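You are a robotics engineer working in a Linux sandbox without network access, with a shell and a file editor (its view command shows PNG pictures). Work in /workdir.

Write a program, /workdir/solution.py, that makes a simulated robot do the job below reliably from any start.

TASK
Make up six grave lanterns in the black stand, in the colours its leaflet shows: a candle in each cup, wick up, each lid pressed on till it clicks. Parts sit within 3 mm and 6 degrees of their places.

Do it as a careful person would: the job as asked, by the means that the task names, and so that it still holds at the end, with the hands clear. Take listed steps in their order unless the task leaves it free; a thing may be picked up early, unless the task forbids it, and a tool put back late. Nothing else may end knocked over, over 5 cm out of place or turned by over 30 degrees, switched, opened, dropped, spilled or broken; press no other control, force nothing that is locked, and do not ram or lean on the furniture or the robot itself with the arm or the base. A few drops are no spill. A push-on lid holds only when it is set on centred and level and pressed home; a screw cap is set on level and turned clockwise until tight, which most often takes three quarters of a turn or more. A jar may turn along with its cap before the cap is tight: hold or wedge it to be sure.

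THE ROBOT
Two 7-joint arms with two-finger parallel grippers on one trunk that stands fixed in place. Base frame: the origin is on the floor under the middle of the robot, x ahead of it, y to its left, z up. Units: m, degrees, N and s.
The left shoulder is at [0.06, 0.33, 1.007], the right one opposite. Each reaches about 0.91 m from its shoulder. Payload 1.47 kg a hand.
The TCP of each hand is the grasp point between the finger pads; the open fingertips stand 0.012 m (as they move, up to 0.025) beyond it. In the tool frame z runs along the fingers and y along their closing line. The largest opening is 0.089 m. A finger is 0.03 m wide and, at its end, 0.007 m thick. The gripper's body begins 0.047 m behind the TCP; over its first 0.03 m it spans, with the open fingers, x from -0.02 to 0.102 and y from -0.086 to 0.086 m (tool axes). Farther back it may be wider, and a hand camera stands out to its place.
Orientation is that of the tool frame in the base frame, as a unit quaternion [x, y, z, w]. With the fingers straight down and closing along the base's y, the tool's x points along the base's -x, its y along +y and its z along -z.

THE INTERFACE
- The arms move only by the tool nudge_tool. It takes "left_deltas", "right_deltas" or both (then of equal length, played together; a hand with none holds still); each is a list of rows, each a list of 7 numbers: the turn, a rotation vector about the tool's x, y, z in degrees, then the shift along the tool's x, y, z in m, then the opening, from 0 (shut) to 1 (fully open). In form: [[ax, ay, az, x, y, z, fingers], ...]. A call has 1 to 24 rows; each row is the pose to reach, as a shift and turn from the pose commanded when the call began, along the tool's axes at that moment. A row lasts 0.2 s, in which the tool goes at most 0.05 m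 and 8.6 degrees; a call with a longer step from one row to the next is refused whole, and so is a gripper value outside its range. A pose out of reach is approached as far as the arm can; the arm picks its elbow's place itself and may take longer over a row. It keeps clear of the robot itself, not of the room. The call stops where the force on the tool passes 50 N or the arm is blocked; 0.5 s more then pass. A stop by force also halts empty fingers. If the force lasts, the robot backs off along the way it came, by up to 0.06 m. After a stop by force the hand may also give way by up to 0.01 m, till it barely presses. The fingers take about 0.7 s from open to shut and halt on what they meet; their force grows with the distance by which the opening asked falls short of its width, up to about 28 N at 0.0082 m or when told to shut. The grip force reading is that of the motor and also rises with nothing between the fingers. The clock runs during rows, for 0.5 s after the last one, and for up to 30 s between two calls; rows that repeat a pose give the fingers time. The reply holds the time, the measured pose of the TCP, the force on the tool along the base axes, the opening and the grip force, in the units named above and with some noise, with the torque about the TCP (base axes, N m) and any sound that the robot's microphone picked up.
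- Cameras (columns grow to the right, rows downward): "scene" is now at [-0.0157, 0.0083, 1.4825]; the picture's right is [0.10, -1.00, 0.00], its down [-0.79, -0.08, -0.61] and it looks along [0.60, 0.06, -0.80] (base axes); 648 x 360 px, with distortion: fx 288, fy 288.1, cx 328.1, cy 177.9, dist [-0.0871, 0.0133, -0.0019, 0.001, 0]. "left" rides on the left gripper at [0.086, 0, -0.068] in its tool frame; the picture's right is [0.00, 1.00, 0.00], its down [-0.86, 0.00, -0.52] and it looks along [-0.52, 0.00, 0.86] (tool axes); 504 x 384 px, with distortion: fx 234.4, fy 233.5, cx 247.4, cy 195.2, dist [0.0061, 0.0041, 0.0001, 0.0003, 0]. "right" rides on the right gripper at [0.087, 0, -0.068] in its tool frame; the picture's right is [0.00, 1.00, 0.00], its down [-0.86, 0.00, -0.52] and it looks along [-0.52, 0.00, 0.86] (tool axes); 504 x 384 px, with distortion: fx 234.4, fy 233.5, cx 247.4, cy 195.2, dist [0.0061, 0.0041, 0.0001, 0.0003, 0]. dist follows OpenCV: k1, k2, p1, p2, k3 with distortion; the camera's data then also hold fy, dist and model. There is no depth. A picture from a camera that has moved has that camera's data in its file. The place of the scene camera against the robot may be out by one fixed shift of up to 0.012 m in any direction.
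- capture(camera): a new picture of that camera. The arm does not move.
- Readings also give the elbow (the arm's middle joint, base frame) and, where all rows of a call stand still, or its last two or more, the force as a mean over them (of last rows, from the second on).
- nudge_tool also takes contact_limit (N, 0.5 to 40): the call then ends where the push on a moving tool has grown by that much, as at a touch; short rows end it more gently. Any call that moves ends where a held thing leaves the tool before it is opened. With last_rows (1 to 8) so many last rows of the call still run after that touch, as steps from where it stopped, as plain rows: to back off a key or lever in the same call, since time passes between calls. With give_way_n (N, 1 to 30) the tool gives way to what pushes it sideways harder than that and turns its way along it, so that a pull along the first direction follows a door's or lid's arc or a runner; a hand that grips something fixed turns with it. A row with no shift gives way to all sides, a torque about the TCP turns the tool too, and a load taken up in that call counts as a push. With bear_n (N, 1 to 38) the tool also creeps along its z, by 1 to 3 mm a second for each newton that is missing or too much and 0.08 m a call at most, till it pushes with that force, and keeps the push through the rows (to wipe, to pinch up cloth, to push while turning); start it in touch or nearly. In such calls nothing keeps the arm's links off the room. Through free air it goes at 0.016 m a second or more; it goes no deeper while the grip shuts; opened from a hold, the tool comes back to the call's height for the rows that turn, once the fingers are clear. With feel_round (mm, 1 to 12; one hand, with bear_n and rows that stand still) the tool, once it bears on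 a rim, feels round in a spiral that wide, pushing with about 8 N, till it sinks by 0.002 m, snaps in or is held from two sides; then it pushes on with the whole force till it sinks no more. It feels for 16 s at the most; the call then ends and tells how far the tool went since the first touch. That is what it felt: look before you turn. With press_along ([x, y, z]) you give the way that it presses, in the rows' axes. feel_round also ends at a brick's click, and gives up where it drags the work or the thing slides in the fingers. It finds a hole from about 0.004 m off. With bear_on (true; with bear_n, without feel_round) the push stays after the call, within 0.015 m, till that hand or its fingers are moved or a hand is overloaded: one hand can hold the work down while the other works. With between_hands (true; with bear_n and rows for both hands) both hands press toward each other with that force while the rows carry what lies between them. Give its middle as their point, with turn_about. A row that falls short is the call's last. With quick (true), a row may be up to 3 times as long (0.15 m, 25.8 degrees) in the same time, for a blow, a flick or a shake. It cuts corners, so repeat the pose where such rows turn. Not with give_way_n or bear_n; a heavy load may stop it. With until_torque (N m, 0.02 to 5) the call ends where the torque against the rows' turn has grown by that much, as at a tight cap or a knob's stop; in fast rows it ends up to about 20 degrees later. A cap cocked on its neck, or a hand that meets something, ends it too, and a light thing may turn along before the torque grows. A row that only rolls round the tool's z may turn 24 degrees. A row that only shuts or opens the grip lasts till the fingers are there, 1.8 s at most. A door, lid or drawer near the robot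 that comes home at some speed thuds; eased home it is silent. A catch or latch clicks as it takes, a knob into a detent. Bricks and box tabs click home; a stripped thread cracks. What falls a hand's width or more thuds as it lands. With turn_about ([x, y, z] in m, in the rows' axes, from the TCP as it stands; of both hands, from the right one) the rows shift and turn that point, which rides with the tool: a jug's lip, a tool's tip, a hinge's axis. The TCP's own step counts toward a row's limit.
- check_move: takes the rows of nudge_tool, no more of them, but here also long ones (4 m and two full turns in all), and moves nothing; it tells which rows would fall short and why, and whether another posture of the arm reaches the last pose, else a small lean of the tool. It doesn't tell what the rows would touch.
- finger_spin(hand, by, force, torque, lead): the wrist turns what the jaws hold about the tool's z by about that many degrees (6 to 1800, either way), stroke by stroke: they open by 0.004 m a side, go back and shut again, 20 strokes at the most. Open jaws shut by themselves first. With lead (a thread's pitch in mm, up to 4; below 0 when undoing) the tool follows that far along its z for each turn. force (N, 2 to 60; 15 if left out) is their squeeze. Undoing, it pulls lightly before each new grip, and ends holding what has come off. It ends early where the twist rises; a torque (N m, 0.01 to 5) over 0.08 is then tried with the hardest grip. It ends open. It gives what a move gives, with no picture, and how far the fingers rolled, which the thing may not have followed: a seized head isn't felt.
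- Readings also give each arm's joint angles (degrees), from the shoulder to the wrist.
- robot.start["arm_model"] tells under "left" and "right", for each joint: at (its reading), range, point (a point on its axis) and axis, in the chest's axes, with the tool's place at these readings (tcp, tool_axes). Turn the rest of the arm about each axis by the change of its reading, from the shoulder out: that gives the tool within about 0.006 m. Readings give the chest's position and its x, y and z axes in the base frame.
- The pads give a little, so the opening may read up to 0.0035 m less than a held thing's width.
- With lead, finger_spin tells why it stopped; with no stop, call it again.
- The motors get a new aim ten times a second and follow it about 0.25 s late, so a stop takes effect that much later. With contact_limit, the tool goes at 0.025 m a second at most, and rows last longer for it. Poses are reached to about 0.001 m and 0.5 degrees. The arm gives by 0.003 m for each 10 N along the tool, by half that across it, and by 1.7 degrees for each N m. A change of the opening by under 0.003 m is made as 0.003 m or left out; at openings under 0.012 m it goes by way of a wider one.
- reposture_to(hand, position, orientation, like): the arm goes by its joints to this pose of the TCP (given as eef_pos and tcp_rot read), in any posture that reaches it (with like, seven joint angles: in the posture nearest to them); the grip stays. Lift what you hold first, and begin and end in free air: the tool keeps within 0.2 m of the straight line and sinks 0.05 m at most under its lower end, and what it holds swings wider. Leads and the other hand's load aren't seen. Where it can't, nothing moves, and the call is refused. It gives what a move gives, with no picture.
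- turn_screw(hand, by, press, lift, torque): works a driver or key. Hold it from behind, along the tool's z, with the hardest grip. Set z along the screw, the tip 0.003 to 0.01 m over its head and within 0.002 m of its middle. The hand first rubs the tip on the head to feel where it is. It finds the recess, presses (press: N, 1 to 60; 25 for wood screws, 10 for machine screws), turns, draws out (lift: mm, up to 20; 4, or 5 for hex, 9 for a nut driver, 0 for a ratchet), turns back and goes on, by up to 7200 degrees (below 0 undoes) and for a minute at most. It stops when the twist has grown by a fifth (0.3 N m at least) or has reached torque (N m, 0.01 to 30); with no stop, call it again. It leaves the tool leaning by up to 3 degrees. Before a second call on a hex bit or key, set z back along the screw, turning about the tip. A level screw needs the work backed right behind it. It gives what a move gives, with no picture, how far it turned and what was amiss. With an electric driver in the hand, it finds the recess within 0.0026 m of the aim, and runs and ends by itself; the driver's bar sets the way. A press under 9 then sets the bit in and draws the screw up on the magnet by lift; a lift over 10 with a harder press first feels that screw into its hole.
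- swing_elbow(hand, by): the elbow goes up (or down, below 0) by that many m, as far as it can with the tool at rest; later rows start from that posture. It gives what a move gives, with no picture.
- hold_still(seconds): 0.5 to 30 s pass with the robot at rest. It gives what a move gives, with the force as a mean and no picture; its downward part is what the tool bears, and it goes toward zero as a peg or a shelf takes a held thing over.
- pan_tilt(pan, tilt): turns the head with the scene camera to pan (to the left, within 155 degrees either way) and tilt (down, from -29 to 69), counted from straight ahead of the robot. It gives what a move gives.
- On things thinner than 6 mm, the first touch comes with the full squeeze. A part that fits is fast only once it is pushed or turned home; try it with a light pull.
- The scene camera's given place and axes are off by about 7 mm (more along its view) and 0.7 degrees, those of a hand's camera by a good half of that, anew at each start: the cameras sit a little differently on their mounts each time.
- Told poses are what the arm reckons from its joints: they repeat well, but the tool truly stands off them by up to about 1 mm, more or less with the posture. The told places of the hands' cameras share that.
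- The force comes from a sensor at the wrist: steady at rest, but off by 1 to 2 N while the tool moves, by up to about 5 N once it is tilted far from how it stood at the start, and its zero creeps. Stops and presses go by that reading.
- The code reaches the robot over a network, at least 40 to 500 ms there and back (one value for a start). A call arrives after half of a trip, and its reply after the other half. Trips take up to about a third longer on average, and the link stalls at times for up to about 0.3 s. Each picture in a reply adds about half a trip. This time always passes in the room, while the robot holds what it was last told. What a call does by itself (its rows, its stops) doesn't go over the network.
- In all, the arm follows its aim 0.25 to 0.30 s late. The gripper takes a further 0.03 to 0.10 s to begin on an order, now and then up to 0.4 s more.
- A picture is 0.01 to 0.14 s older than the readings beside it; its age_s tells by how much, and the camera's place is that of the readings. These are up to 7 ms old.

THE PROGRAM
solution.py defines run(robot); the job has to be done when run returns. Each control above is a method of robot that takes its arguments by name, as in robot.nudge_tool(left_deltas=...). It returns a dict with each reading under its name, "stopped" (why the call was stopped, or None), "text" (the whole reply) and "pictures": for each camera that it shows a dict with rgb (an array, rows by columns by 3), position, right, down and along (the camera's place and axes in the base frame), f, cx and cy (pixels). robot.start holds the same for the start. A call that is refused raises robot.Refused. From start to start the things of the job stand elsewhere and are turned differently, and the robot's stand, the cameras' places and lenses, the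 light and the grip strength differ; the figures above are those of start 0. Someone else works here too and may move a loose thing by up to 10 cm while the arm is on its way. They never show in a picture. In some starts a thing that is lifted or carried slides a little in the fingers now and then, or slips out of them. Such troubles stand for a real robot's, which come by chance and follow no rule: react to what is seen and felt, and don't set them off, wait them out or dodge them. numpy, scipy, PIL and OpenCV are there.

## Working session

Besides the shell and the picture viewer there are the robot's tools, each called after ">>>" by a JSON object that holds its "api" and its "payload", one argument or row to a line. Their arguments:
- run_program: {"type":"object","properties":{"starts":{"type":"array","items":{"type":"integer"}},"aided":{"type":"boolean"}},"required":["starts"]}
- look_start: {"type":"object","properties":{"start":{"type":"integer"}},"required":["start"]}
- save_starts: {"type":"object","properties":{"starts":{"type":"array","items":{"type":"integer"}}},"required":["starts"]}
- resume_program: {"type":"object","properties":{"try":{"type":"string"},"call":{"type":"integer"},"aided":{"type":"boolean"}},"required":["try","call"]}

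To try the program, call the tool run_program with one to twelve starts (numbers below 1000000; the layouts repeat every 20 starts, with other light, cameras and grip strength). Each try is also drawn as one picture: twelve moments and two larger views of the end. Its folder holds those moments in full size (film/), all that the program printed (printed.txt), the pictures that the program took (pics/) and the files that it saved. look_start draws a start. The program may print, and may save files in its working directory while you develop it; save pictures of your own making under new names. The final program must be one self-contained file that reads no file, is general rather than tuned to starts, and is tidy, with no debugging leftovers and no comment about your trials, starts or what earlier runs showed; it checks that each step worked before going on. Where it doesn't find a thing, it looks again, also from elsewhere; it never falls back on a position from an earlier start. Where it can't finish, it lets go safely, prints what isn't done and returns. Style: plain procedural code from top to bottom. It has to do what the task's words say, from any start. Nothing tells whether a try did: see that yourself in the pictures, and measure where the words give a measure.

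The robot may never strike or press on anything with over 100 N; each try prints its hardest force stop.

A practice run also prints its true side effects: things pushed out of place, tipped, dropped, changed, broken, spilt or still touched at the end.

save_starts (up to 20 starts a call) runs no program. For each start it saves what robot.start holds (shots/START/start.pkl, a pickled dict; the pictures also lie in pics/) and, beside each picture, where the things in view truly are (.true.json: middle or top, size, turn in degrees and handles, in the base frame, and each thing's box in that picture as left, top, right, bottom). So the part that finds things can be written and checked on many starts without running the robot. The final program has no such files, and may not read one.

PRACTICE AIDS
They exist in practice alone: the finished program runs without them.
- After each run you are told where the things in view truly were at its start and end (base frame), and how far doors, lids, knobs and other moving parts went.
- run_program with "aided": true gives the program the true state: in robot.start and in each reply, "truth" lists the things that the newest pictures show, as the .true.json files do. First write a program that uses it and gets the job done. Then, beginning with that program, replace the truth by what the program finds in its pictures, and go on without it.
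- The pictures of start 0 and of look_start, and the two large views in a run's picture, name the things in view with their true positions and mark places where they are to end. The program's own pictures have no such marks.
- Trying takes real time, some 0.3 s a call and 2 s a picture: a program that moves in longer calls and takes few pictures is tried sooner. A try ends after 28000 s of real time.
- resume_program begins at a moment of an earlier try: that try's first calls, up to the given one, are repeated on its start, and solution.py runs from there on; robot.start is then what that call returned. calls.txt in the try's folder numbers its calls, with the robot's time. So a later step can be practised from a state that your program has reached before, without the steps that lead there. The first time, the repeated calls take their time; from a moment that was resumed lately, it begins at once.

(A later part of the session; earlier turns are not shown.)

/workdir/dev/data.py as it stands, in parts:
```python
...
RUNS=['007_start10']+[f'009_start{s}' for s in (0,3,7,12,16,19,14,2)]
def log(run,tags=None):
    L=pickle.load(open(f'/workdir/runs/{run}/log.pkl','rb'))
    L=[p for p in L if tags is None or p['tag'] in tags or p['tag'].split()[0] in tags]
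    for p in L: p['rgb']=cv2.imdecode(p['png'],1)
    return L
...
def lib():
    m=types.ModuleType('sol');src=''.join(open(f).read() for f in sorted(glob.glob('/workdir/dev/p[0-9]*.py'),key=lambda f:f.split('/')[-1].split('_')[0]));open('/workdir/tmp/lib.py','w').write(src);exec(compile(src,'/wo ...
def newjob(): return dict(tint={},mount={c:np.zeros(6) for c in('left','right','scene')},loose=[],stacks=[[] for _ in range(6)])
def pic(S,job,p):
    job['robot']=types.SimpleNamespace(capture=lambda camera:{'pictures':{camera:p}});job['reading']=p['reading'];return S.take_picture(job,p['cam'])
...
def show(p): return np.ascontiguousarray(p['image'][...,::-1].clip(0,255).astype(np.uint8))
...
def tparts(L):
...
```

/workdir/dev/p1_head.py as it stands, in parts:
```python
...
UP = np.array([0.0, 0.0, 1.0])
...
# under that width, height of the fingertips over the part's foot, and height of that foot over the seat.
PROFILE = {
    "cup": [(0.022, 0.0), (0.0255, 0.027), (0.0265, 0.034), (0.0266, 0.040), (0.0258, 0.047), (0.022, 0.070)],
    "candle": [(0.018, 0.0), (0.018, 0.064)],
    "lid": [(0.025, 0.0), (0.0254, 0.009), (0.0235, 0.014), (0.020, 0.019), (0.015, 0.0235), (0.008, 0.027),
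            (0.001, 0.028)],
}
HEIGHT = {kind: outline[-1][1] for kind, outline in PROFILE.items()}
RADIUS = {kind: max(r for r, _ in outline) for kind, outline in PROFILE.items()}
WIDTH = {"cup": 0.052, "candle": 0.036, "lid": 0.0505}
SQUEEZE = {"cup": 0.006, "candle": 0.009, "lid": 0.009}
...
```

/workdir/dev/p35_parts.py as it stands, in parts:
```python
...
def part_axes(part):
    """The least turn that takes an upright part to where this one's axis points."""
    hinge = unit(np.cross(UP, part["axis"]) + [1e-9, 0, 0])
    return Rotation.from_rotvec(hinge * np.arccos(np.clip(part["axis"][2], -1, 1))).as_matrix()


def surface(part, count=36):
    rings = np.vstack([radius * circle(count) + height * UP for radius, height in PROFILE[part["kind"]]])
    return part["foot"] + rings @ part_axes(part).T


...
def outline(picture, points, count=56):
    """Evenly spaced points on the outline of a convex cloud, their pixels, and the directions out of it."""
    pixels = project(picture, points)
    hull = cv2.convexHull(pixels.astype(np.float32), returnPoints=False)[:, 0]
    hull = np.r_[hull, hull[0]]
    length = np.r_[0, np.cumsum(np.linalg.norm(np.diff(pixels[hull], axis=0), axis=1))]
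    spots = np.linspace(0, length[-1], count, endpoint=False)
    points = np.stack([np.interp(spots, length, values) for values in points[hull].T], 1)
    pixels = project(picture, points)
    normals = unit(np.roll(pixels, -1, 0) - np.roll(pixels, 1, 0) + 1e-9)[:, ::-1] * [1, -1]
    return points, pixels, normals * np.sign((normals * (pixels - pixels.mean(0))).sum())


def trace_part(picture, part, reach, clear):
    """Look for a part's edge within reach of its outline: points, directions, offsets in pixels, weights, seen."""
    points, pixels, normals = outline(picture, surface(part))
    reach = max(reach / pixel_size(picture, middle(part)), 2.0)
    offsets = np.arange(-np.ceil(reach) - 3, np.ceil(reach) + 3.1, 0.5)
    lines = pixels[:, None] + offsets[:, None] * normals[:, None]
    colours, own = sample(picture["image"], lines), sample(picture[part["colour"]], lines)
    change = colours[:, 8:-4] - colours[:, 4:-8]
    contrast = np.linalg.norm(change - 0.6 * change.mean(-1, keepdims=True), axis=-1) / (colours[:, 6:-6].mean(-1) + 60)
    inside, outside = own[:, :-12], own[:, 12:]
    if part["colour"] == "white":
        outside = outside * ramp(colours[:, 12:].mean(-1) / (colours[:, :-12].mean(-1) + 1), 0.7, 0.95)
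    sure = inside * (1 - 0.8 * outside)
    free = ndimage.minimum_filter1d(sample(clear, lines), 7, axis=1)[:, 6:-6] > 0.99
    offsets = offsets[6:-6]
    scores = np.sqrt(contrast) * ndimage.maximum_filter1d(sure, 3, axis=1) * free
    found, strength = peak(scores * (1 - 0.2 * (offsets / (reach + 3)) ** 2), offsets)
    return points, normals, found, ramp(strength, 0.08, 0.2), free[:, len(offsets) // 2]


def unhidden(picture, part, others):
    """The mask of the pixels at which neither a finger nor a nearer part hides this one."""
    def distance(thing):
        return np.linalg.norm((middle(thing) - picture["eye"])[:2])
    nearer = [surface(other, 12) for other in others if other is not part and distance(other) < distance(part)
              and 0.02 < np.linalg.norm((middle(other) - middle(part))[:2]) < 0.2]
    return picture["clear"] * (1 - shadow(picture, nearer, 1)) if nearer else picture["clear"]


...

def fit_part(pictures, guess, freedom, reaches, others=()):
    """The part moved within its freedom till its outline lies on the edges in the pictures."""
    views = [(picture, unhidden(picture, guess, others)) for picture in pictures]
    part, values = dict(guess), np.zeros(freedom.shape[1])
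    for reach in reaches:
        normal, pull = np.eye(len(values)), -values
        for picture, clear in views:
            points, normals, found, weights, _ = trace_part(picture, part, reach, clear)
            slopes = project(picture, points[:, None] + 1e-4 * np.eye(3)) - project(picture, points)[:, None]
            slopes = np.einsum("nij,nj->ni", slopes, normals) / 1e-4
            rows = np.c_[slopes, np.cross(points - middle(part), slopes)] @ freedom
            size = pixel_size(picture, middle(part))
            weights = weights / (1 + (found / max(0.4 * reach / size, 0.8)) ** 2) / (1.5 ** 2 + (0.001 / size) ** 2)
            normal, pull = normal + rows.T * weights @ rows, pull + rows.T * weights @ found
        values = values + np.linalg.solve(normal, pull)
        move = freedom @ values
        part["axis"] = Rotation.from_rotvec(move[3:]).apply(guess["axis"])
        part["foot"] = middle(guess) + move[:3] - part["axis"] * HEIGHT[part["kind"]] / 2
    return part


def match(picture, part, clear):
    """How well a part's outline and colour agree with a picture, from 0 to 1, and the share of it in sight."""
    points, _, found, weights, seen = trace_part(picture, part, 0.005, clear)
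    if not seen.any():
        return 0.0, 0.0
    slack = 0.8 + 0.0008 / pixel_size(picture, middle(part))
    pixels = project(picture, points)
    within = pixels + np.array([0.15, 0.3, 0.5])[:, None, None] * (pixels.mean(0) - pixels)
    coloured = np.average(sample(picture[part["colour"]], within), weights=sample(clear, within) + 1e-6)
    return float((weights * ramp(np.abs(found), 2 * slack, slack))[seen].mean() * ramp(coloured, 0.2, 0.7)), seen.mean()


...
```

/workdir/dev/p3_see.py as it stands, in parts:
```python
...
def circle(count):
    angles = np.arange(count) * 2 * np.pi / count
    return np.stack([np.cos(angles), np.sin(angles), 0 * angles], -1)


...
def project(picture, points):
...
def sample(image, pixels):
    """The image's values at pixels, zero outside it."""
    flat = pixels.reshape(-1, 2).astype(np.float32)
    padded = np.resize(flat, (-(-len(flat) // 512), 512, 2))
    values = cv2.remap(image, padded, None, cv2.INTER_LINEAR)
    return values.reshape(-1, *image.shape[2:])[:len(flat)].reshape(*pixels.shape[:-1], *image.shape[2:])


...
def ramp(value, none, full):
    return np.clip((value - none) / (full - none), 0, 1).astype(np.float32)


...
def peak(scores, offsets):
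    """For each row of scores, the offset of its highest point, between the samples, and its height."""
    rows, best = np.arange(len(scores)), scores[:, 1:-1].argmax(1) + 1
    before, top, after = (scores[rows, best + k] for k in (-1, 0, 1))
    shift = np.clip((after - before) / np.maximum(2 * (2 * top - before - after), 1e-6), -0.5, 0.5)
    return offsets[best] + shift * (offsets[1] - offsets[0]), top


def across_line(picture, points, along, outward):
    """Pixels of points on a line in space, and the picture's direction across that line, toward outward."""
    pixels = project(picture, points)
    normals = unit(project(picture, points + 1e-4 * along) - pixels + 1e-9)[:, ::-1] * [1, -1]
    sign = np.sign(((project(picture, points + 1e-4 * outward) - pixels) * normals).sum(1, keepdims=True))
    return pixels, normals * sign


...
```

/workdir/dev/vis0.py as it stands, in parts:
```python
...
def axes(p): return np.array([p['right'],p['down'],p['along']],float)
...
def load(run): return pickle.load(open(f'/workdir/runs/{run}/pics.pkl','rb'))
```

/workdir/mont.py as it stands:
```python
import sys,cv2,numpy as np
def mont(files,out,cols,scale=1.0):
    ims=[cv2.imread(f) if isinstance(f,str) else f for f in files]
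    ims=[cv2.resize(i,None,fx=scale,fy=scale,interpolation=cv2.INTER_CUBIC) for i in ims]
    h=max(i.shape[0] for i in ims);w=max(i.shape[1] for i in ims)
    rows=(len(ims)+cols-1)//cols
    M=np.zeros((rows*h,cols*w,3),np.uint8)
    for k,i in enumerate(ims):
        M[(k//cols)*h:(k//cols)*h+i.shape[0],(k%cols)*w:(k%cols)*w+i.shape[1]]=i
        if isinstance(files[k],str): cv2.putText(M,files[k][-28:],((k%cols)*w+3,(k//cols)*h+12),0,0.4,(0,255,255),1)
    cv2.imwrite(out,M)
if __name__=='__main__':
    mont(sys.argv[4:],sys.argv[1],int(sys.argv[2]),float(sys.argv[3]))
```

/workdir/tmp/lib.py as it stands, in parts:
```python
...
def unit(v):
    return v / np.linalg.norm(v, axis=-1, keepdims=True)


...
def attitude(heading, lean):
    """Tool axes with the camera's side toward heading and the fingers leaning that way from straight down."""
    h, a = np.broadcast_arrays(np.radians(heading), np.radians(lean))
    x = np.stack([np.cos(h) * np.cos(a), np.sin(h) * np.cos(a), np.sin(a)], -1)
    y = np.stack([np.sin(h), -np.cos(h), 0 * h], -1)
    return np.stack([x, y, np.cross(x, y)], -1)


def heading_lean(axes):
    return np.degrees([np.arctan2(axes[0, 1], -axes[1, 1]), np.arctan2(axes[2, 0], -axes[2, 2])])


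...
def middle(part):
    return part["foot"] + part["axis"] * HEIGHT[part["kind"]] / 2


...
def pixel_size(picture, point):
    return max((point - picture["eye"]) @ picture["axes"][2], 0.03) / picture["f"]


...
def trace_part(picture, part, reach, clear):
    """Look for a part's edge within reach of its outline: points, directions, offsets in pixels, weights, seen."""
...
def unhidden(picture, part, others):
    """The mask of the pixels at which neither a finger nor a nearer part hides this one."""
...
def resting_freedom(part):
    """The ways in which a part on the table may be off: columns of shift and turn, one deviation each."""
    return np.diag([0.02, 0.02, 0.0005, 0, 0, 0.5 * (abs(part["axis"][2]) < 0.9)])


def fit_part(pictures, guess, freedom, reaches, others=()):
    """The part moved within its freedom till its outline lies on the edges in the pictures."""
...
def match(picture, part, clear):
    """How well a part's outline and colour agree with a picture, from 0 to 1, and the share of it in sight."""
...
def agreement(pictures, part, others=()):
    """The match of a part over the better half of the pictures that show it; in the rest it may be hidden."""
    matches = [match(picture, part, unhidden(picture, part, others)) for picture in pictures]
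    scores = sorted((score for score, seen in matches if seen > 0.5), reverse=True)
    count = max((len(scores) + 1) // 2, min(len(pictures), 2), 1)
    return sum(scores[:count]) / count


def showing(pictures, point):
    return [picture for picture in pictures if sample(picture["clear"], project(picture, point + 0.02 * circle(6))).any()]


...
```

```bash
cd /workdir/dev; cat >> data.py <<'E'
def loadrun(S,run,tags):
    CAL=pickle.load(open('/workdir/tmp/cal.pkl','rb'));job=newjob();job['stand'],job['mount'],job['tint']=CAL[run];job['table']=job['stand'][2]
    L=log(run,tags);return job,L,[pic(S,job,p) for p in L]
def crop(S,p,part,size=250,txt='',half=None,others=()):
    clear=S.unhidden(p,part,others);pts,n,f,w,seen=S.trace_part(p,part,.005,clear);px=S.project(p,pts);c=(px.min(0)+px.max(0))/2;h=half or (px.max(0)-px.min(0)).max()*.65;k=size/2/h
    M=np.array([[k,0,size/2-k*c[0]],[0,k,size/2-k*c[1]]]);im=cv2.warpAffine(show(p),M,(size,size),flags=cv2.INTER_CUBIC)
    for a,b,ww,s in zip(px,px+f[:,None]*n,w,seen):
        cv2.circle(im,tuple((M@[*a,1]).round().astype(int).tolist()),1,(0,255,0) if s else (255,128,0),-1)
        if ww>.5: cv2.circle(im,tuple((M@[*b,1]).round().astype(int).tolist()),1,(255,0,255),-1)
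    cv2.putText(im,txt,(2,12),0,.4,(0,255,255),1);return im
E
cat > t4.py <<'E'
from data import *
S=lib();ims=[];RES={k:[] for k in S.PROFILE}
for run in RUNS:
    job,L,P=loadrun(S,run,['survey','calib','extra']);TP=tparts(L)
    for q in TP:
        V=sorted(S.showing(P,S.middle(q)),key=lambda v:np.linalg.norm(v['eye']-q['foot']))[:6]
        f=S.fit_part(V,q,S.resting_freedom(q),(.006,.004,.003),TP);a=S.agreement(V,f);e=np.linalg.norm((f['foot']-q['foot'])[:2])
        if e>.0028 or a<.7:
            print(run,q['colour'],q['foot'],((f['foot']-q['foot'])*1e3).round(1),round(a,2));ims+=[crop(S,v,f,250,'%.2f %.2f'%S.match(v,f,v['clear'])) for v in (V+V)[:6]]
        for v in V:
            pts,n,fo,w,seen=S.trace_part(v,f,.004,S.unhidden(v,f,TP));RES[q['kind']]+=[((z-f['foot'][2])*1e3,o*S.pixel_size(v,f['foot'])*1e3,o) for z,o,ww in zip(pts[:,2],fo,w) if ww>.9]
for k,r in RES.items():
    r=np.array(r);print(k,[(z,round(float(np.median(r[m,1])),1),int(m.sum())) for z in range(0,72,4) for m in [abs(r[:,0]-z)<=2] if m.sum()>20])
mont(ims[:36],'/workdir/tmp/a.png',6)
E
rm -f ../tmp/*.png;python t4.py
```

```text
009_start0 red [0.352 0.388 0.742] [-1.1 -0.2 -0. ] 0.39
cup [(0, -2.3, 2419), (4, -2.6, 254), (8, -2.3, 281), (12, -1.7, 251), (16, -1.1, 279), (20, -0.9, 244), (24, -0.5, 255), (28, -0.4, 253), (32, -0.4, 250), (36, -0.4, 1166), (40, -0.4, 1270), (44, -0.3, 289), (48, -0.3, 675), (52, -0.5, 264), (56, -1.2, 279), (60, -1.6, 278), (64, -1.5, 256), (68, -1.3, 2184)]
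candle [(0, -0.9, 3707), (4, 0.1, 351), (8, 0.2, 401), (12, 0.1, 390), (16, 0.2, 384), (20, 0.2, 374), (24, 0.2, 398), (28, 0.3, 369), (32, 0.2, 387), (36, 0.2, 364), (40, 0.3, 355), (44, 0.2, 351), (48, 0.1, 340), (52, 0.1, 351), (56, 0.1, 317), (60, 0.4, 328), (64, -0.1, 4598)]
lid [(0, -0.3, 3270), (4, -0.3, 234), (8, -0.4, 1967), (12, 0.1, 211), (16, -0.2, 971), (20, -0.2, 569), (24, -1.2, 29)]
```

View /workdir/tmp/a.png

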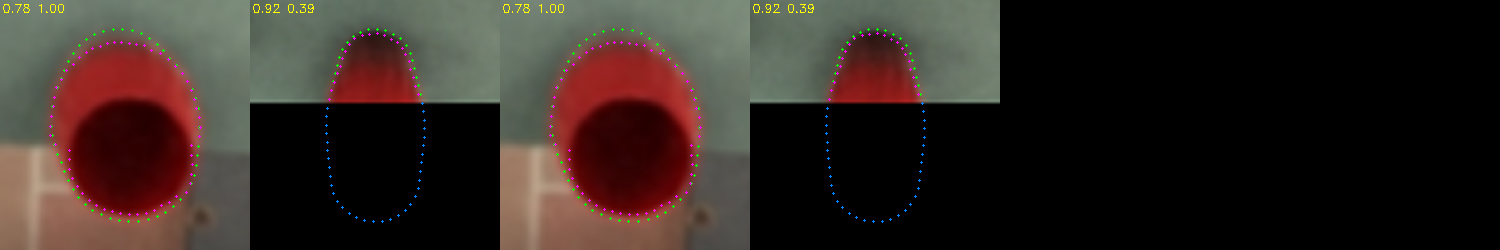

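```bash
cd /workdir/dev; sed -i 's|/ (colours\[:, 6:-6\].mean(-1) + 60)|/ (colours.mean() + 60)|' p35_parts.py
cat > t5.py <<'E'
from data import *
S=lib();ims=[]
def held(S,p,kind):
    pl,R=p['tool'];c=[q for q in tparts([p]) if q['kind']==kind]
    if not c:return None
    q=min(c,key=lambda q:np.linalg.norm(S.middle(q)-pl-.02*R[:,2]));return q if np.linalg.norm((S.middle(q)-pl)[:2])<.05 else None
if __name__=='__main__':
  job,L,P=loadrun(S,sys.argv[1],['hover','gripped','lifted','approach','above','after'])
  for kind in S.PROFILE:
    Q=[p for p in P if p['tag'].endswith(kind)]
    for p in Q[:6]+Q[12:18]:
        q=held(S,p,kind);ims.append(crop(S,p,q,300,p['tag']+' %.2f %.2f'%S.match(p,q,p['clear'])) if q else np.zeros((9,9,3),np.uint8))
  mont(ims,'/workdir/tmp/a.png',6)
E
rm -f ../tmp/*.png;python t5.py 009_start0
```

```text
(no output)
```

View /workdir/tmp/a.png

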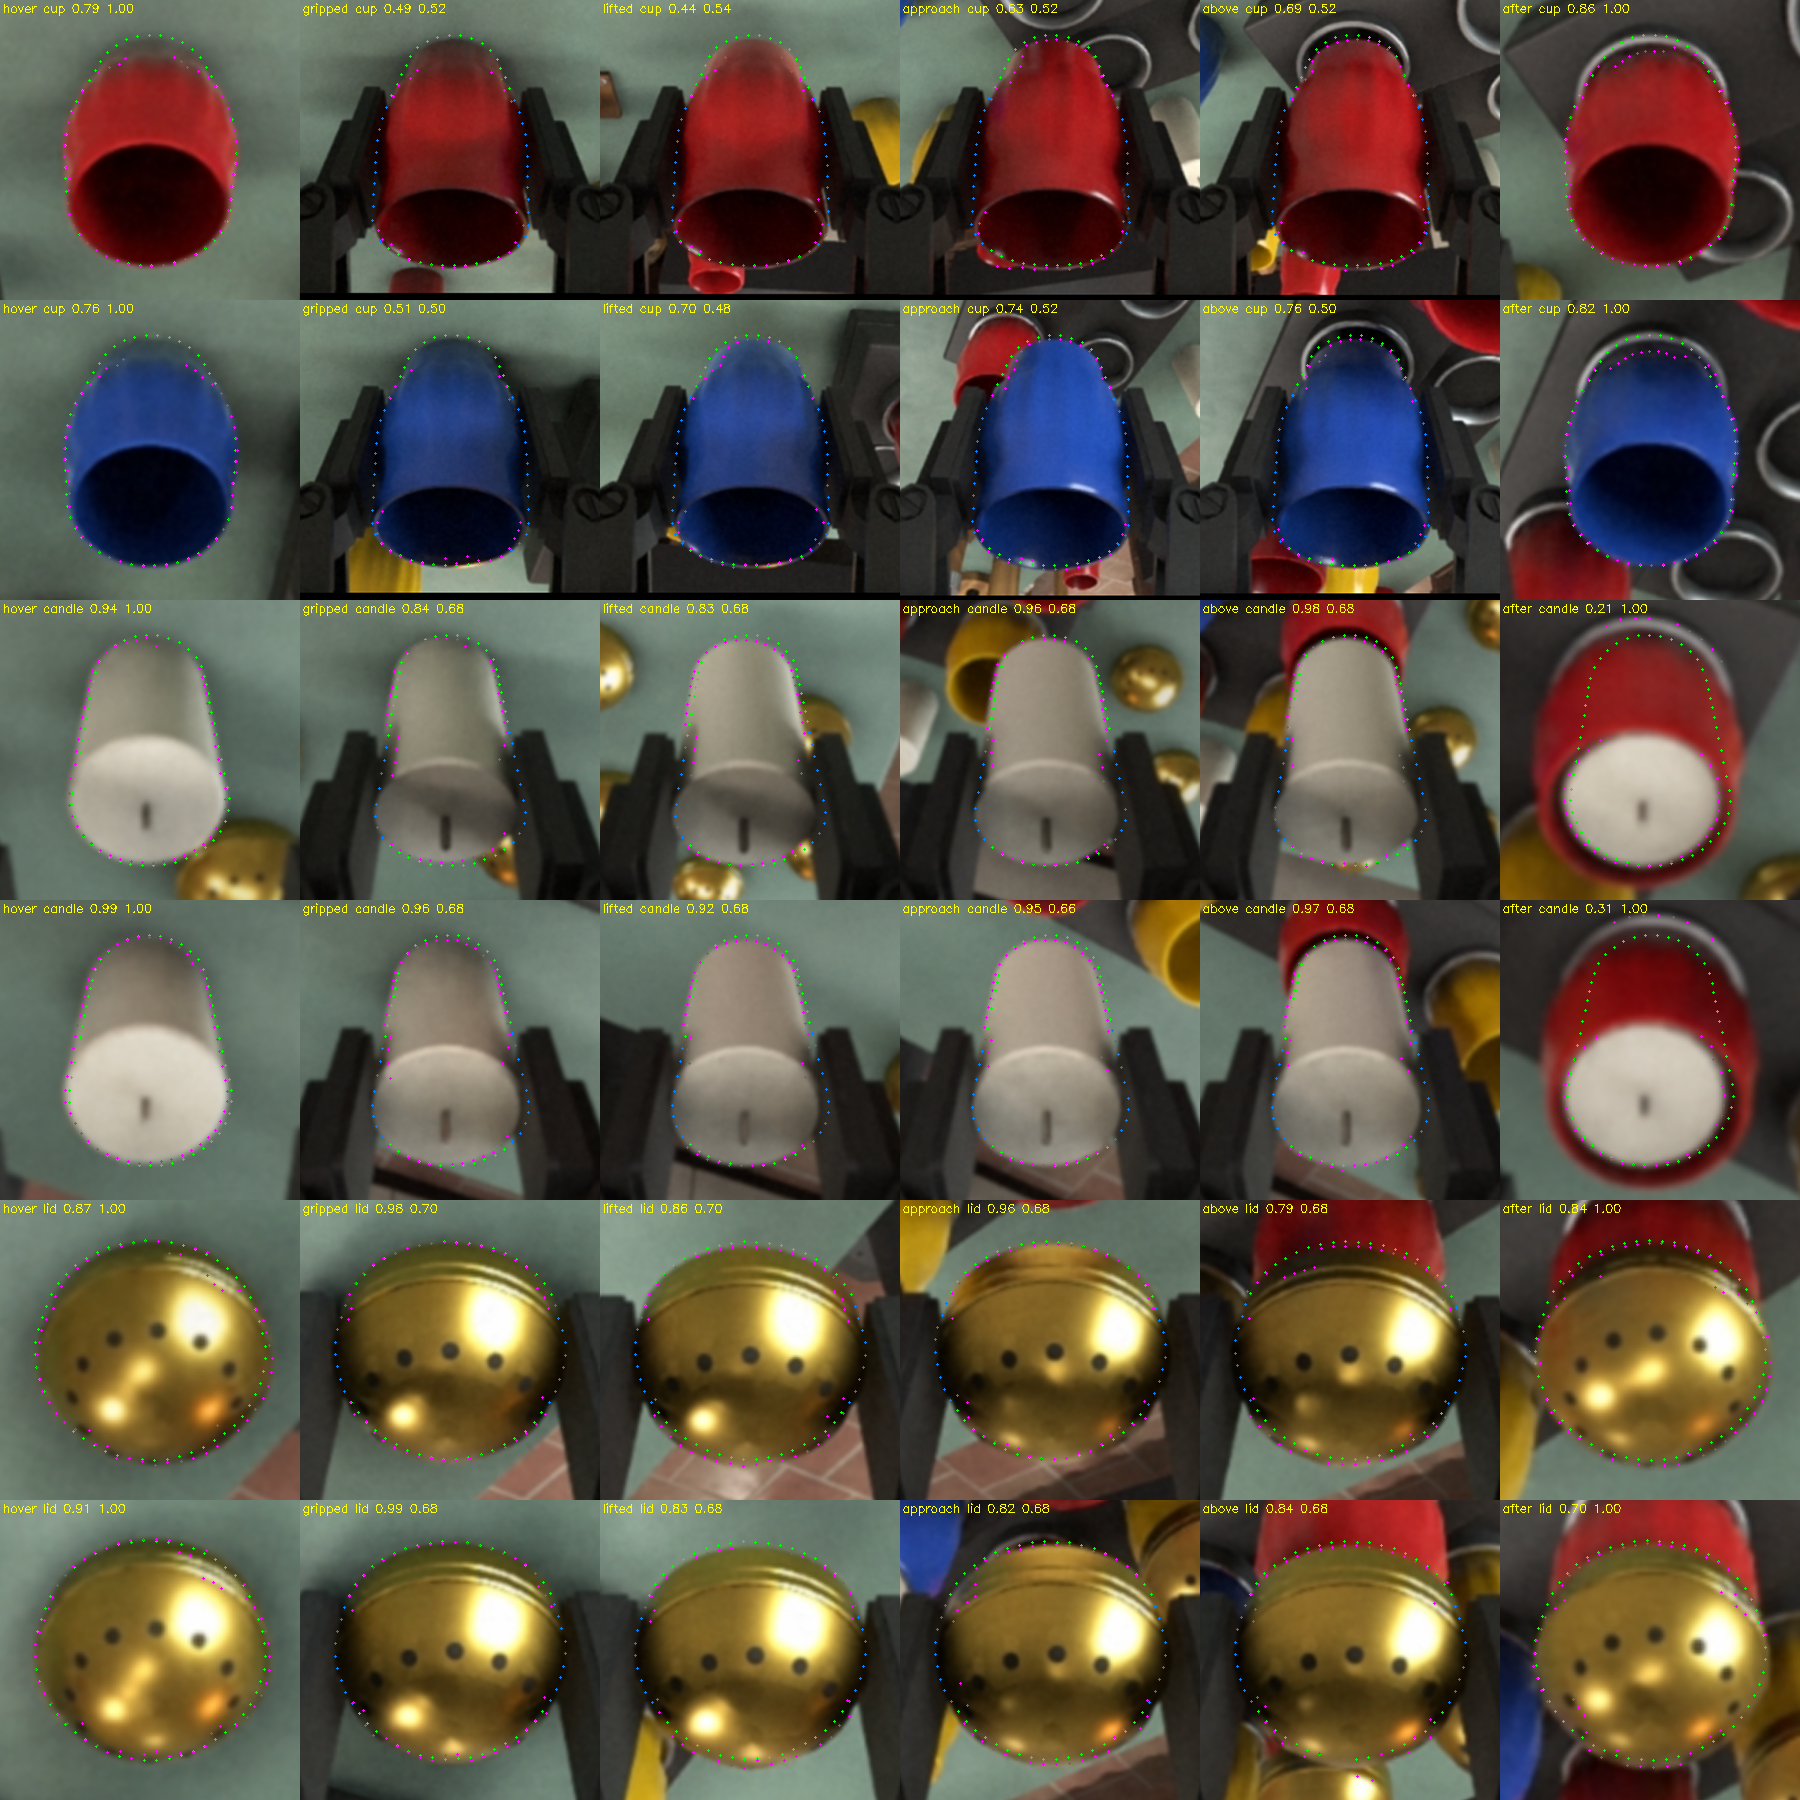

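```bash
cd /workdir/dev; python - <<'E'
s=open('p35_parts.py').read()
a=s.index('def trace_part');b=s.index('def unhidden')
s=s[:a]+'''def near_brim(picture, part):
    """The near side of a cup's mouth or a candle's top, which shows within its outline: points, pixels, directions."""
    top = part["foot"] + HEIGHT[part["kind"]] * part["axis"]
    rays = circle(40) @ part_axes(part).T
    points = top + BRIM.get(part["kind"], 0) * rays
    sight = unit(picture["eye"] - points)
    shown = ((sight * rays).sum(1) > 0.08) & (sight @ part["axis"] > 0.15) & (part["kind"] in BRIM)
    return points[shown], *across_line(picture, points[shown], np.cross(part["axis"], rays[shown]), rays[shown])


def trace_part(picture, part, reach, clear):
    """Look for a part's edges within reach of where they should be: points, directions, offsets, weights, seen."""
    rim = outline(picture, surface(part))
    points, pixels, normals = (np.vstack(pair) for pair in zip(rim, near_brim(picture, part)))
    reach = max(reach / pixel_size(picture, middle(part)), 2.0)
    offsets = np.arange(-np.ceil(reach) - 3, np.ceil(reach) + 3.1, 0.5)
    lines = pixels[:, None] + offsets[:, None] * normals[:, None]
    colours, own = sample(picture["image"], lines), sample(picture[part["colour"]], lines)
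    change = colours[:, 8:-4] - colours[:, 4:-8]
    contrast = np.linalg.norm(change - 0.6 * change.mean(-1, keepdims=True), axis=-1) / (colours.mean() + 60)
    inside, outside = own[:, :-12], own[:, 12:]
    alike = ramp(colours[:, 12:].mean(-1) / (colours[:, :-12].mean(-1) + 1), 0.7, 0.95) if part["colour"] == "white" else 1
    sure = inside * (1 - 0.8 * outside * alike)
    sure[len(rim[0]):] = outside[len(rim[0]):]
    free = ndimage.minimum_filter1d(sample(clear, lines), 7, axis=1)[:, 6:-6] > 0.99
    offsets = offsets[6:-6]
    scores = np.sqrt(contrast) * ndimage.maximum_filter1d(sure, 3, axis=1) * free
    found, strength = peak(scores * (1 - 0.2 * (offsets / (reach + 3)) ** 2), offsets)
    return points, normals, found, ramp(strength, 0.08, 0.2), free[:, len(offsets) // 2]


'''+s[b:]
s=s.replace("    pixels = project(picture, points)\n    within =","    pixels = outline(picture, surface(part))[1]\n    within =").replace("points, _, found, weights, seen = trace_part(picture, part, 0.005, clear)","_, _, found, weights, seen = trace_part(picture, part, 0.005, clear)")
open('p35_parts.py','w').write(s)
s=open('p1_head.py').read()
s=s.replace('WIDTH = {','BRIM = {"cup": 0.021, "candle": 0.0178}\nWIDTH = {')
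open('p1_head.py','w').write(s)
E
cat > t6.py <<'E'
from data import *
from t5 import held
S=lib();RES={}
for run in RUNS[:6]:
    job,L,P=loadrun(S,run,['hover','lifted','approach'])
    for p in P:
        kind=p['tag'].split()[1];q=held(S,p,kind)
        if not q or q['tilt']>0:continue
        f=S.fit_part([p],q,np.diag([.002,.002,.0003,0,0,0]),(.004,.003,.003))
        pts,n,fo,w,seen=S.trace_part(p,f,.004,p['clear'])
        for i in range(len(w)):
            if w[i]>.9 and seen[i]: RES.setdefault((kind,p['tag'].split()[0]),[]).append(((pts[i,2]-f['foot'][2])*1e3 if i<56 else 80,fo[i]*S.pixel_size(p,pts[i])*1e3))
for k,r in sorted(RES.items()):
    r=np.array(r);print(k,*['%d:%.1f/%.1f(%d)'%(z,np.median(r[m,1]),np.subtract(*np.percentile(r[m,1],[84,16]))/2,m.sum()) for z in range(0,84,4) for m in [abs(r[:,0]-z)<=2] if m.sum()>20])
E
python t6.py
```

```text
('candle', 'approach') 0:-0.6/0.5(335) 4:0.2/0.2(32) 8:0.2/0.2(39) 12:0.2/0.2(45) 16:0.1/0.2(38) 20:0.1/0.2(30) 24:0.2/0.2(37) 28:0.2/0.2(45) 32:0.1/0.2(28) 64:-0.4/0.5(297) 80:0.1/0.5(264)
('candle', 'hover') 0:-0.9/0.5(378) 4:-0.0/0.2(54) 8:0.0/0.1(46) 12:0.1/0.2(30) 16:0.0/0.2(52) 20:0.1/0.1(52) 24:0.0/0.1(25) 28:0.0/0.1(53) 32:0.1/0.1(56) 40:0.1/0.1(59) 44:0.0/0.2(49) 48:0.0/0.1(22) 52:-0.1/0.2(61) 56:-0.1/0.2(51) 60:-0.1/0.1(23) 64:-0.2/0.2(915) 80:0.1/0.6(477)
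('candle', 'lifted') 0:-0.7/0.6(279) 4:0.1/0.2(24) 8:0.1/0.2(38) 12:0.1/0.2(42) 16:0.1/0.2(33) 24:0.2/0.3(36) 28:0.1/0.2(36) 32:0.0/0.3(27) 64:-0.5/0.5(230) 80:0.2/0.5(203)
('cup', 'approach') 0:-0.1/0.9(222) 8:-0.4/0.6(24) 12:-0.3/1.1(30) 20:0.4/0.7(37) 28:0.5/0.4(28) 36:0.2/0.3(22) 68:-0.3/0.3(156) 72:-0.3/0.3(229) 80:-0.3/0.3(337)
('cup', 'hover') 0:-4.0/1.5(277) 4:-1.4/0.9(37) 16:0.1/0.5(42) 24:0.5/0.3(26) 28:0.3/0.3(31) 36:0.2/0.3(190) 40:0.1/0.3(193) 48:0.2/0.4(99) 52:0.1/0.3(51) 56:-0.3/0.4(33) 60:-0.1/0.3(53) 64:-0.1/0.2(44) 68:-0.6/0.4(460) 72:-0.6/0.3(337) 80:-0.7/0.2(519)
('cup', 'lifted') 0:-3.1/2.2(75) 8:-1.3/1.0(27) 12:-0.5/0.9(25) 20:0.3/0.7(34) 28:0.1/0.5(23) 68:-0.4/0.3(188) 72:-0.5/0.3(189) 80:-0.3/0.2(340)
('lid', 'approach') 0:0.1/0.4(246) 16:0.4/1.1(29) 20:0.2/1.0(91) 24:0.3/0.5(109)
('lid', 'hover') 0:0.2/0.9(363) 4:-0.1/0.3(28) 8:0.6/0.4(198) 12:1.0/0.2(28) 16:0.4/0.5(174) 20:0.2/0.5(159)
('lid', 'lifted') 0:0.1/0.2(300) 16:0.4/1.1(32) 20:0.4/1.0(113) 24:0.3/0.6(127)
```

```bash
cd /workdir/dev; python - <<'E'
s=open('p1_head.py').read()
a=s.index('PROFILE = {');b=s.index('HEIGHT = {kind')
s=s[:a]+'''PROFILE = {
    "cup": [(0.0212, 0.0), (0.0249, 0.020), (0.0261, 0.028), (0.0267, 0.037), (0.026, 0.047), (0.0216, 0.070)],
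    "candle": [(0.017, 0.0), (0.018, 0.0015), (0.018, 0.063), (0.0174, 0.064)],
    "lid": [(0.025, 0.0), (0.0258, 0.009), (0.024, 0.014), (0.0203, 0.019), (0.0152, 0.0235), (0.008, 0.027),
            (0.001, 0.028)],
}
'''+s[b:]
s=s.replace('"cup": 0.021,','"cup": 0.0205,')
open('p1_head.py','w').write(s)
s=open('p35_parts.py').read()
s=s.replace('''    return points, normals, found, ramp(strength, 0.08, 0.2), free[:, len(offsets) // 2]
''','''    glossy_foot = ((points - part["foot"]) @ part["axis"] < 0.008) & (part["kind"] == "cup")
    return points, normals, found, ramp(strength - 0.15 * glossy_foot, 0.08, 0.2), free[:, len(offsets) // 2]
''')
s=s.replace('''def fit_part(''','''def held_freedom(part, place, axes):
    """The ways in which a held part may slide between the pads and swivel about them."""
    x, y, z = axes.T
    swivel = np.r_[np.cross(y, middle(part) - place - 0.01 * z), y]
    return np.array([[*0.002 * x, 0, 0, 0], [*0.0004 * y, 0, 0, 0], [*0.003 * z, 0, 0, 0], [*0.003 * UP, 0, 0, 0],
                     0.04 * swivel]).T


def fit_part(''')
open('p35_parts.py','w').write(s)
E
cat > t7.py <<'E'
from data import *
from t5 import held
S=lib();RES={};rng=np.random.default_rng(0);ims=[]
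for run in RUNS:
    job,L,P=loadrun(S,run,['hover','gripped','lifted','approach','above','after']);last=None
    for p in P:
        tag,kind=p['tag'].split();q=held(S,p,kind)
        if not q or q['tilt']>5 or p['tag']=='after candle':continue
        pl,R=p['tool']
        if tag in('hover','after'): F=S.resting_freedom(q);g=dict(q,foot=q['foot']+rng.normal(size=3)*[.003,.003,0])
        else: F=S.held_freedom(q,pl,R);g=dict(q,foot=q['foot']+rng.uniform(-.005,.005)*R[:,2]+rng.uniform(-.002,.002)*R[:,0])
        f=S.fit_part([p],g,F,(.008,.006,.004,.003,.002));e=(f['foot']-q['foot'])*1e3@S.attitude(S.heading_lean(R)[0],0);m=S.match(p,f,p['clear']);ti=np.degrees(f['axis']@S.attitude(S.heading_lean(R)[0],0)[:,0])
        RES.setdefault((kind,tag),[]).append([*e,ti,*m])
        if np.hypot(*e[:2])>2.2 or abs(e[2])>3 or m[0]<.55: ims.append(crop(S,p,f,300,f"{run[4:]} {tag} {e.round(1)} {ti:.0f}/{q['tilt']} {m[0]:.2f}"))
for k,r in sorted(RES.items()):
    r=np.array(r);print(k,len(r),r.mean(0).round(2),r.std(0).round(1)[:4],abs(r).max(0).round(1)[:4],r.min(0)[4:].round(2))
print(len(ims));mont(ims[:24],'/workdir/tmp/a.png',6)
E
rm -f ../tmp/*.png;python t7.py
```

```text
('candle', 'above') 52 [-0.51 -0.07  0.44 -0.16  0.96  0.66] [0.5 0.2 0.6 0.6] [1.6 0.7 1.8 1.4] [0.85 0.61]
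('candle', 'approach') 52 [-0.73 -0.07  0.53 -0.11  0.94  0.66] [0.4 0.3 0.7 0.7] [1.5 0.9 1.9 1.6] [0.79 0.61]
('candle', 'gripped') 53 [-1.16 -0.03  0.97  0.17  0.91  0.66] [0.5 0.3 0.7 0.9] [3.1 0.6 2.4 2.6] [0.53 0.61]
('candle', 'hover') 55 [-0.17 -0.1   0.03  0.    0.96  1.  ] [0.6 0.5 0.1 0. ] [1.3 1.4 0.1 0. ] [0.85 1.  ]
('candle', 'lifted') 53 [-1.   -0.06  0.63  0.27  0.94  0.66] [0.6 0.3 1.  0.8] [3.3 0.8 4.1 1.4] [0.8  0.62]
('cup', 'above') 54 [-1.4   0.09  0.03 -0.22  0.84  0.61] [1.  0.3 0.7 0.6] [3.8 1.  1.5 2.4] [0.67 0.39]
('cup', 'after') 54 [-1.02  0.13 -0.03  0.    0.92  1.  ] [0.3 0.5 0.1 0. ] [1.7 1.7 0.2 0. ] [0.77 1.  ]
('cup', 'approach') 54 [-0.91  0.11 -0.17 -0.38  0.91  0.6 ] [0.6 0.3 0.5 0.4] [2.7 0.9 1.6 1.1] [0.79 0.56]
('cup', 'gripped') 54 [-2.49 -0.03  0.69  0.22  0.77  0.62] [1.  0.3 0.6 0.5] [6.  1.  2.  1.9] [0.65 0.56]
('cup', 'hover') 55 [-1.22  0.    0.13  0.    0.9   1.  ] [0.4 0.5 0.1 0. ] [2.3 1.8 0.3 0. ] [0.82 1.  ]
('cup', 'lifted') 54 [-2.21  0.03  0.36  0.12  0.79  0.61] [0.8 0.3 0.6 0.5] [4.3 1.1 1.7 1.5] [0.67 0.55]
('lid', 'above') 26 [-0.84 -0.03 -0.34  0.25  0.76  0.67] [0.8 0.2 0.8 0.4] [3.6 0.4 1.7 1.4] [0.4  0.64]
('lid', 'after') 26 [-0.66 -0.02 -0.08  0.    0.79  1.  ] [0.6 0.4 0.1 0. ] [1.7 0.8 0.2 0. ] [0.56 1.  ]
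('lid', 'approach') 26 [-0.8   0.04 -0.12  0.29  0.87  0.68] [0.6 0.1 0.9 0.4] [2.1 0.3 1.6 1. ] [0.69 0.64]
('lid', 'gripped') 26 [-0.44 -0.02 -0.44  0.28  0.94  0.68] [0.4 0.2 0.7 0.4] [1.2 0.4 1.5 1. ] [0.81 0.64]
('lid', 'hover') 26 [-0.28 -0.01 -0.09  0.    0.94  1.  ] [0.4 0.5 0.1 0. ] [1.1 1.1 0.2 0. ] [0.86 1.  ]
('lid', 'lifted') 26 [-0.49 -0.03 -0.38 -0.08  0.95  0.68] [0.4 0.2 0.8 0.3] [1.2 0.4 1.7 0.4] [0.78 0.64]
86
```

View /workdir/tmp/a.png

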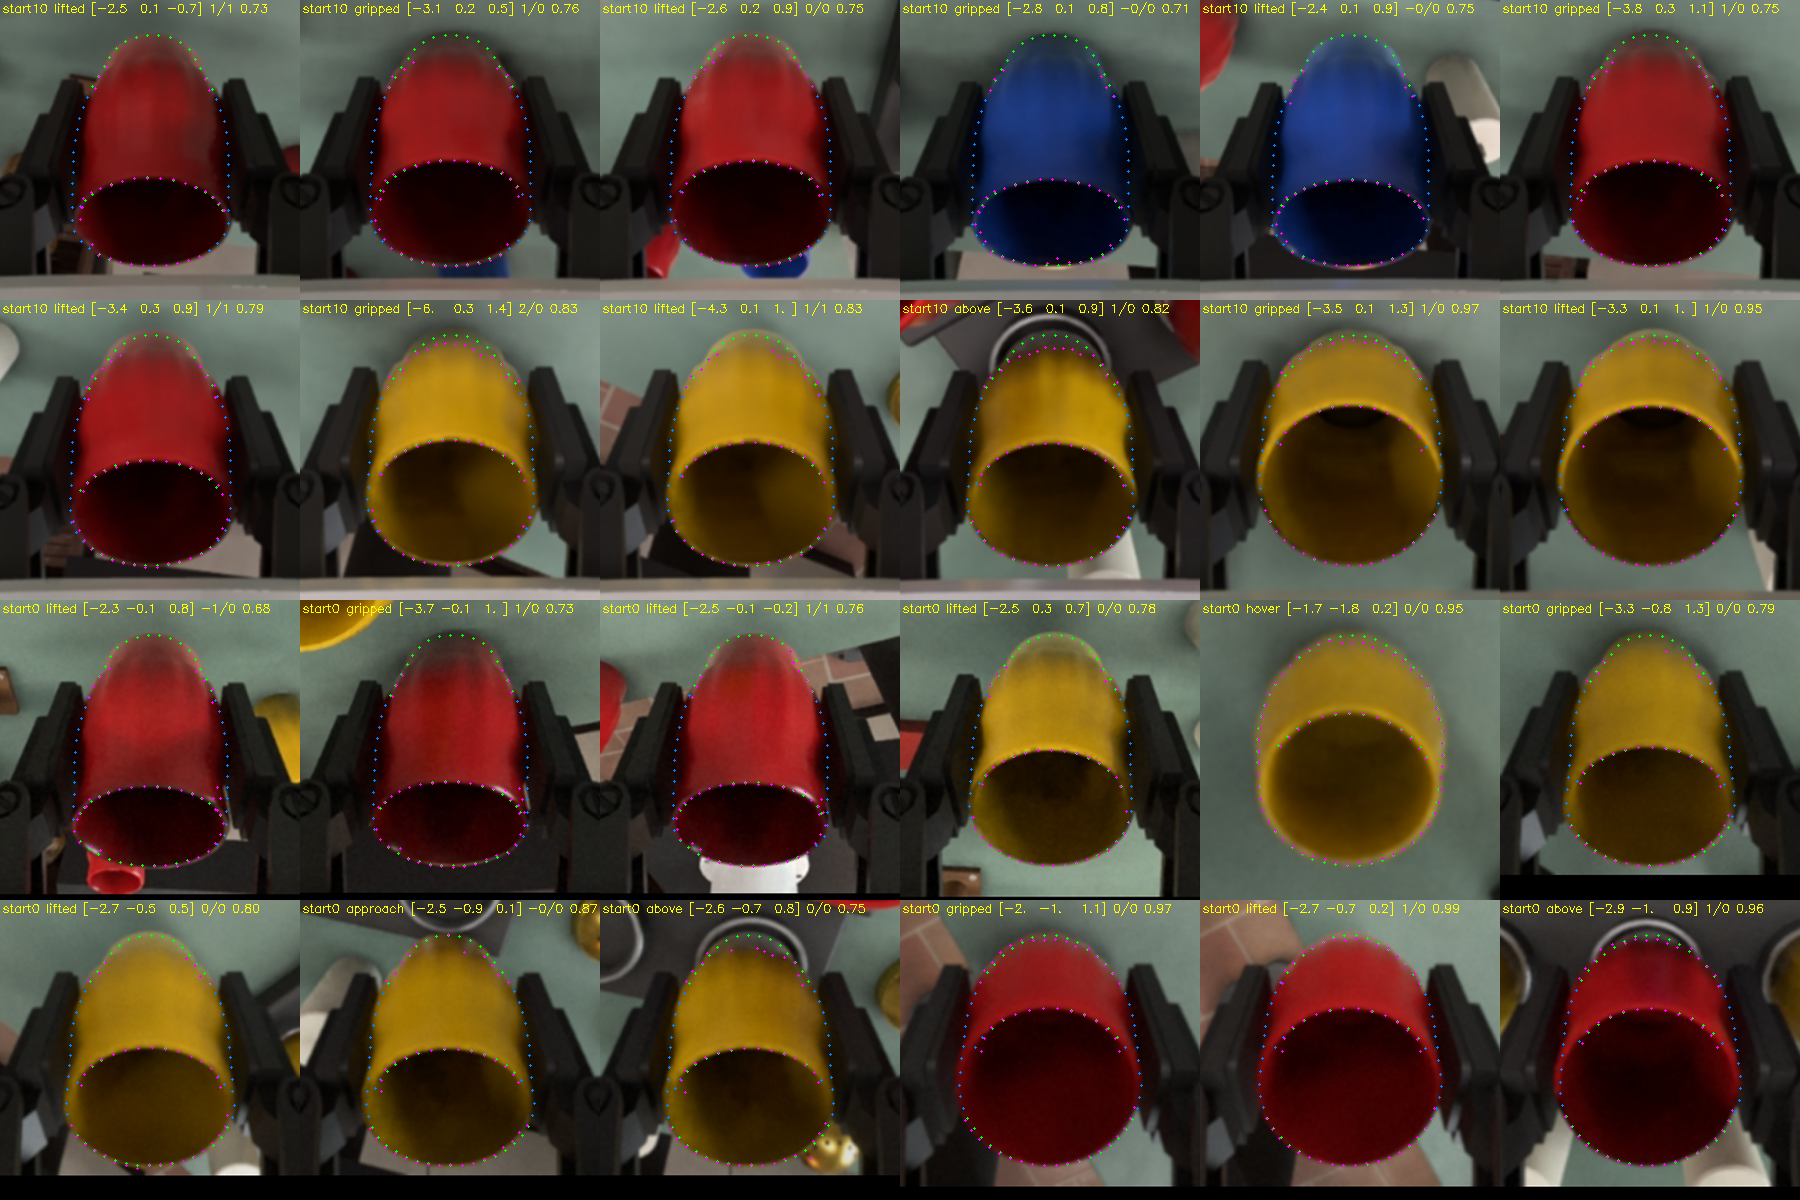

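```bash
cd /workdir/dev; sed -i 's/f=S.fit_part(\[p\],q,np.diag(\[.002,.002,.0003,0,0,0\]),(.004,.003,.003))/f=q/; s/RUNS\[:6\]/RUNS/' t6.py; python t6.py
```

```text
('candle', 'approach') 0:-0.4/0.4(527) 4:0.1/0.5(58) 8:0.2/0.6(65) 12:0.2/0.5(63) 16:0.1/0.5(51) 20:0.1/0.4(64) 24:0.2/0.5(58) 28:0.1/0.4(70) 32:0.0/0.3(35) 36:-0.0/0.5(26) 64:0.1/0.5(502) 80:0.0/0.8(418)
('candle', 'hover') 0:-0.5/0.6(572) 4:0.0/0.5(80) 8:0.1/0.5(45) 12:0.1/0.5(61) 16:0.1/0.5(82) 20:0.0/0.5(66) 24:0.1/0.4(48) 28:0.0/0.5(78) 32:-0.0/0.4(66) 36:0.2/0.5(47) 40:0.1/0.5(83) 44:-0.0/0.5(60) 48:-0.0/0.6(49) 52:-0.1/0.6(87) 56:-0.2/0.5(65) 60:-0.0/0.6(42) 64:0.1/0.5(1375) 80:0.2/0.8(691)
('candle', 'lifted') 0:-0.5/0.5(436) 4:0.1/0.5(53) 8:-0.0/0.5(56) 12:0.1/0.5(58) 16:0.0/0.4(47) 20:-0.0/0.6(55) 24:0.1/0.5(50) 28:0.0/0.5(57) 32:-0.1/0.4(31) 36:-0.1/0.8(25) 64:-0.0/0.5(394) 80:0.0/0.9(331)
('cup', 'approach') 0:-0.6/0.5(223) 4:-1.3/2.0(21) 8:-0.5/1.5(27) 12:-1.2/1.6(37) 16:-1.0/1.1(32) 20:-0.7/0.7(60) 24:-0.9/1.0(45) 28:-0.4/0.6(69) 68:0.7/0.6(385) 72:0.5/0.5(250) 80:-1.0/0.6(549)
('cup', 'hover') 0:-3.9/0.9(129) 4:-3.0/1.2(25) 8:-2.5/0.8(29) 16:-1.7/0.9(41) 20:-1.1/0.8(118) 24:-0.9/0.6(28) 28:-0.6/0.6(245) 32:-0.3/0.5(32) 36:-0.3/0.5(291) 40:-0.1/0.4(79) 44:-0.2/0.3(35) 48:-0.0/0.6(259) 52:0.1/0.5(88) 56:-0.2/0.4(50) 60:-0.1/0.6(71) 64:0.1/0.5(78) 68:0.3/0.4(694) 72:0.4/0.6(484) 80:-1.0/0.4(797)
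('cup', 'lifted') 0:-3.1/1.3(22) 12:-2.5/0.9(26) 16:-1.6/0.7(31) 20:-1.4/1.0(51) 24:-1.0/1.1(47) 28:-1.0/0.8(59) 68:0.6/0.5(267) 72:0.8/0.5(297) 80:-1.1/0.4(496)
('lid', 'approach') 0:-0.5/0.5(377) 16:0.4/0.9(49) 20:0.3/1.4(134) 24:0.8/0.8(160)
('lid', 'hover') 0:-0.1/0.9(524) 4:-0.4/0.6(21) 8:0.0/0.6(344) 12:0.6/0.3(24) 16:0.3/0.6(324) 20:0.4/0.7(217)
('lid', 'lifted') 0:-0.5/0.4(430) 16:0.5/0.7(48) 20:0.5/1.2(161) 24:0.6/0.8(180)
```

```bash
cd /workdir/dev; python - <<'E'
s=open('p1_head.py').read()
a=s.index('PROFILE = {');b=s.index('HEIGHT = {kind')
s=s[:a]+'''PROFILE = {
    "cup": [(0.0207, 0.0), (0.0255, 0.029), (0.0265, 0.038), (0.026, 0.047), (0.0222, 0.070)],
    "candle": [(0.0165, 0.0), (0.018, 0.002), (0.018, 0.063), (0.0175, 0.064)],
    "lid": [(0.0246, 0.0), (0.0258, 0.009), (0.0244, 0.014), (0.0207, 0.019), (0.016, 0.0235), (0.009, 0.027),
            (0.003, 0.028)],
}
'''+s[b:]
s=s.replace('"cup": 0.0205,','"cup": 0.0195,')
open('p1_head.py','w').write(s)
s=open('p35_parts.py').read()
s=s.replace('''["axis"] < 0.008) & (part''','''["axis"] < 0.020) & (part''').replace('strength - 0.15 * glossy_foot','strength - 0.2 * glossy_foot')
open('p35_parts.py','w').write(s)
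E
rm -f ../tmp/*.png;python t7.py
```

```text
('candle', 'above') 52 [-0.31 -0.07  0.47 -0.3   0.96  0.66] [0.5 0.2 0.6 0.6] [1.8 0.7 1.8 1.6] [0.85 0.61]
('candle', 'approach') 52 [-0.54 -0.07  0.57 -0.27  0.94  0.66] [0.4 0.3 0.7 0.7] [1.3 0.9 1.9 1.8] [0.79 0.61]
('candle', 'gripped') 53 [-0.99 -0.03  1.02  0.03  0.91  0.66] [0.5 0.3 0.6 0.9] [3.1 0.6 2.5 2.6] [0.52 0.61]
('candle', 'hover') 55 [-0.11 -0.1   0.03  0.    0.96  1.  ] [0.6 0.5 0.1 0. ] [1.3 1.4 0.2 0. ] [0.85 1.  ]
('candle', 'lifted') 53 [-0.82 -0.06  0.67  0.11  0.94  0.66] [0.6 0.3 1.  0.8] [3.3 0.8 4.1 1.5] [0.8  0.62]
('cup', 'above') 54 [-0.39  0.1  -0.17 -0.01  0.82  0.62] [0.9 0.3 0.6 0.6] [2.7 0.9 1.4 1.7] [0.67 0.42]
('cup', 'after') 54 [-0.    0.15 -0.03  0.    0.91  1.  ] [0.4 0.5 0.1 0. ] [0.8 1.6 0.2 0. ] [0.75 1.  ]
('cup', 'approach') 54 [-0.13  0.13 -0.31 -0.06  0.89  0.61] [0.5 0.3 0.5 0.3] [2.1 1.  1.7 0.7] [0.7  0.56]
('cup', 'gripped') 54 [-1.16 -0.    0.38  0.3   0.74  0.62] [1.  0.3 0.6 0.5] [4.5 1.  1.8 1.8] [0.62 0.57]
('cup', 'hover') 55 [-0.14  0.04  0.12  0.    0.89  1.  ] [0.4 0.5 0.1 0. ] [1.2 1.7 0.3 0. ] [0.78 1.  ]
('cup', 'lifted') 54 [-0.96  0.05  0.07  0.24  0.76  0.62] [0.9 0.3 0.6 0.5] [2.9 0.9 1.4 1.6] [0.62 0.57]
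('lid', 'above') 26 [-0.62 -0.03  0.09  0.07  0.76  0.68] [0.9 0.2 0.8 0.4] [3.3 0.4 1.6 1.2] [0.4  0.64]
('lid', 'after') 26 [-0.24 -0.02 -0.05  0.    0.79  1.  ] [0.5 0.4 0.1 0. ] [1.2 0.9 0.2 0. ] [0.54 1.  ]
('lid', 'approach') 26 [-0.56  0.03  0.3   0.09  0.87  0.68] [0.6 0.1 0.9 0.4] [1.6 0.3 1.9 0.8] [0.69 0.66]
('lid', 'gripped') 26 [-0.16 -0.01 -0.08  0.04  0.94  0.68] [0.4 0.2 0.6 0.3] [0.9 0.4 1.  0.8] [0.83 0.64]
('lid', 'hover') 26 [ 0.17 -0.01 -0.07  0.    0.94  1.  ] [0.4 0.5 0.1 0. ] [1.  1.1 0.2 0. ] [0.83 1.  ]
('lid', 'lifted') 26 [-0.15 -0.04 -0.07 -0.35  0.95  0.68] [0.3 0.2 0.8 0.3] [0.7 0.4 1.3 0.9] [0.79 0.64]
28
```

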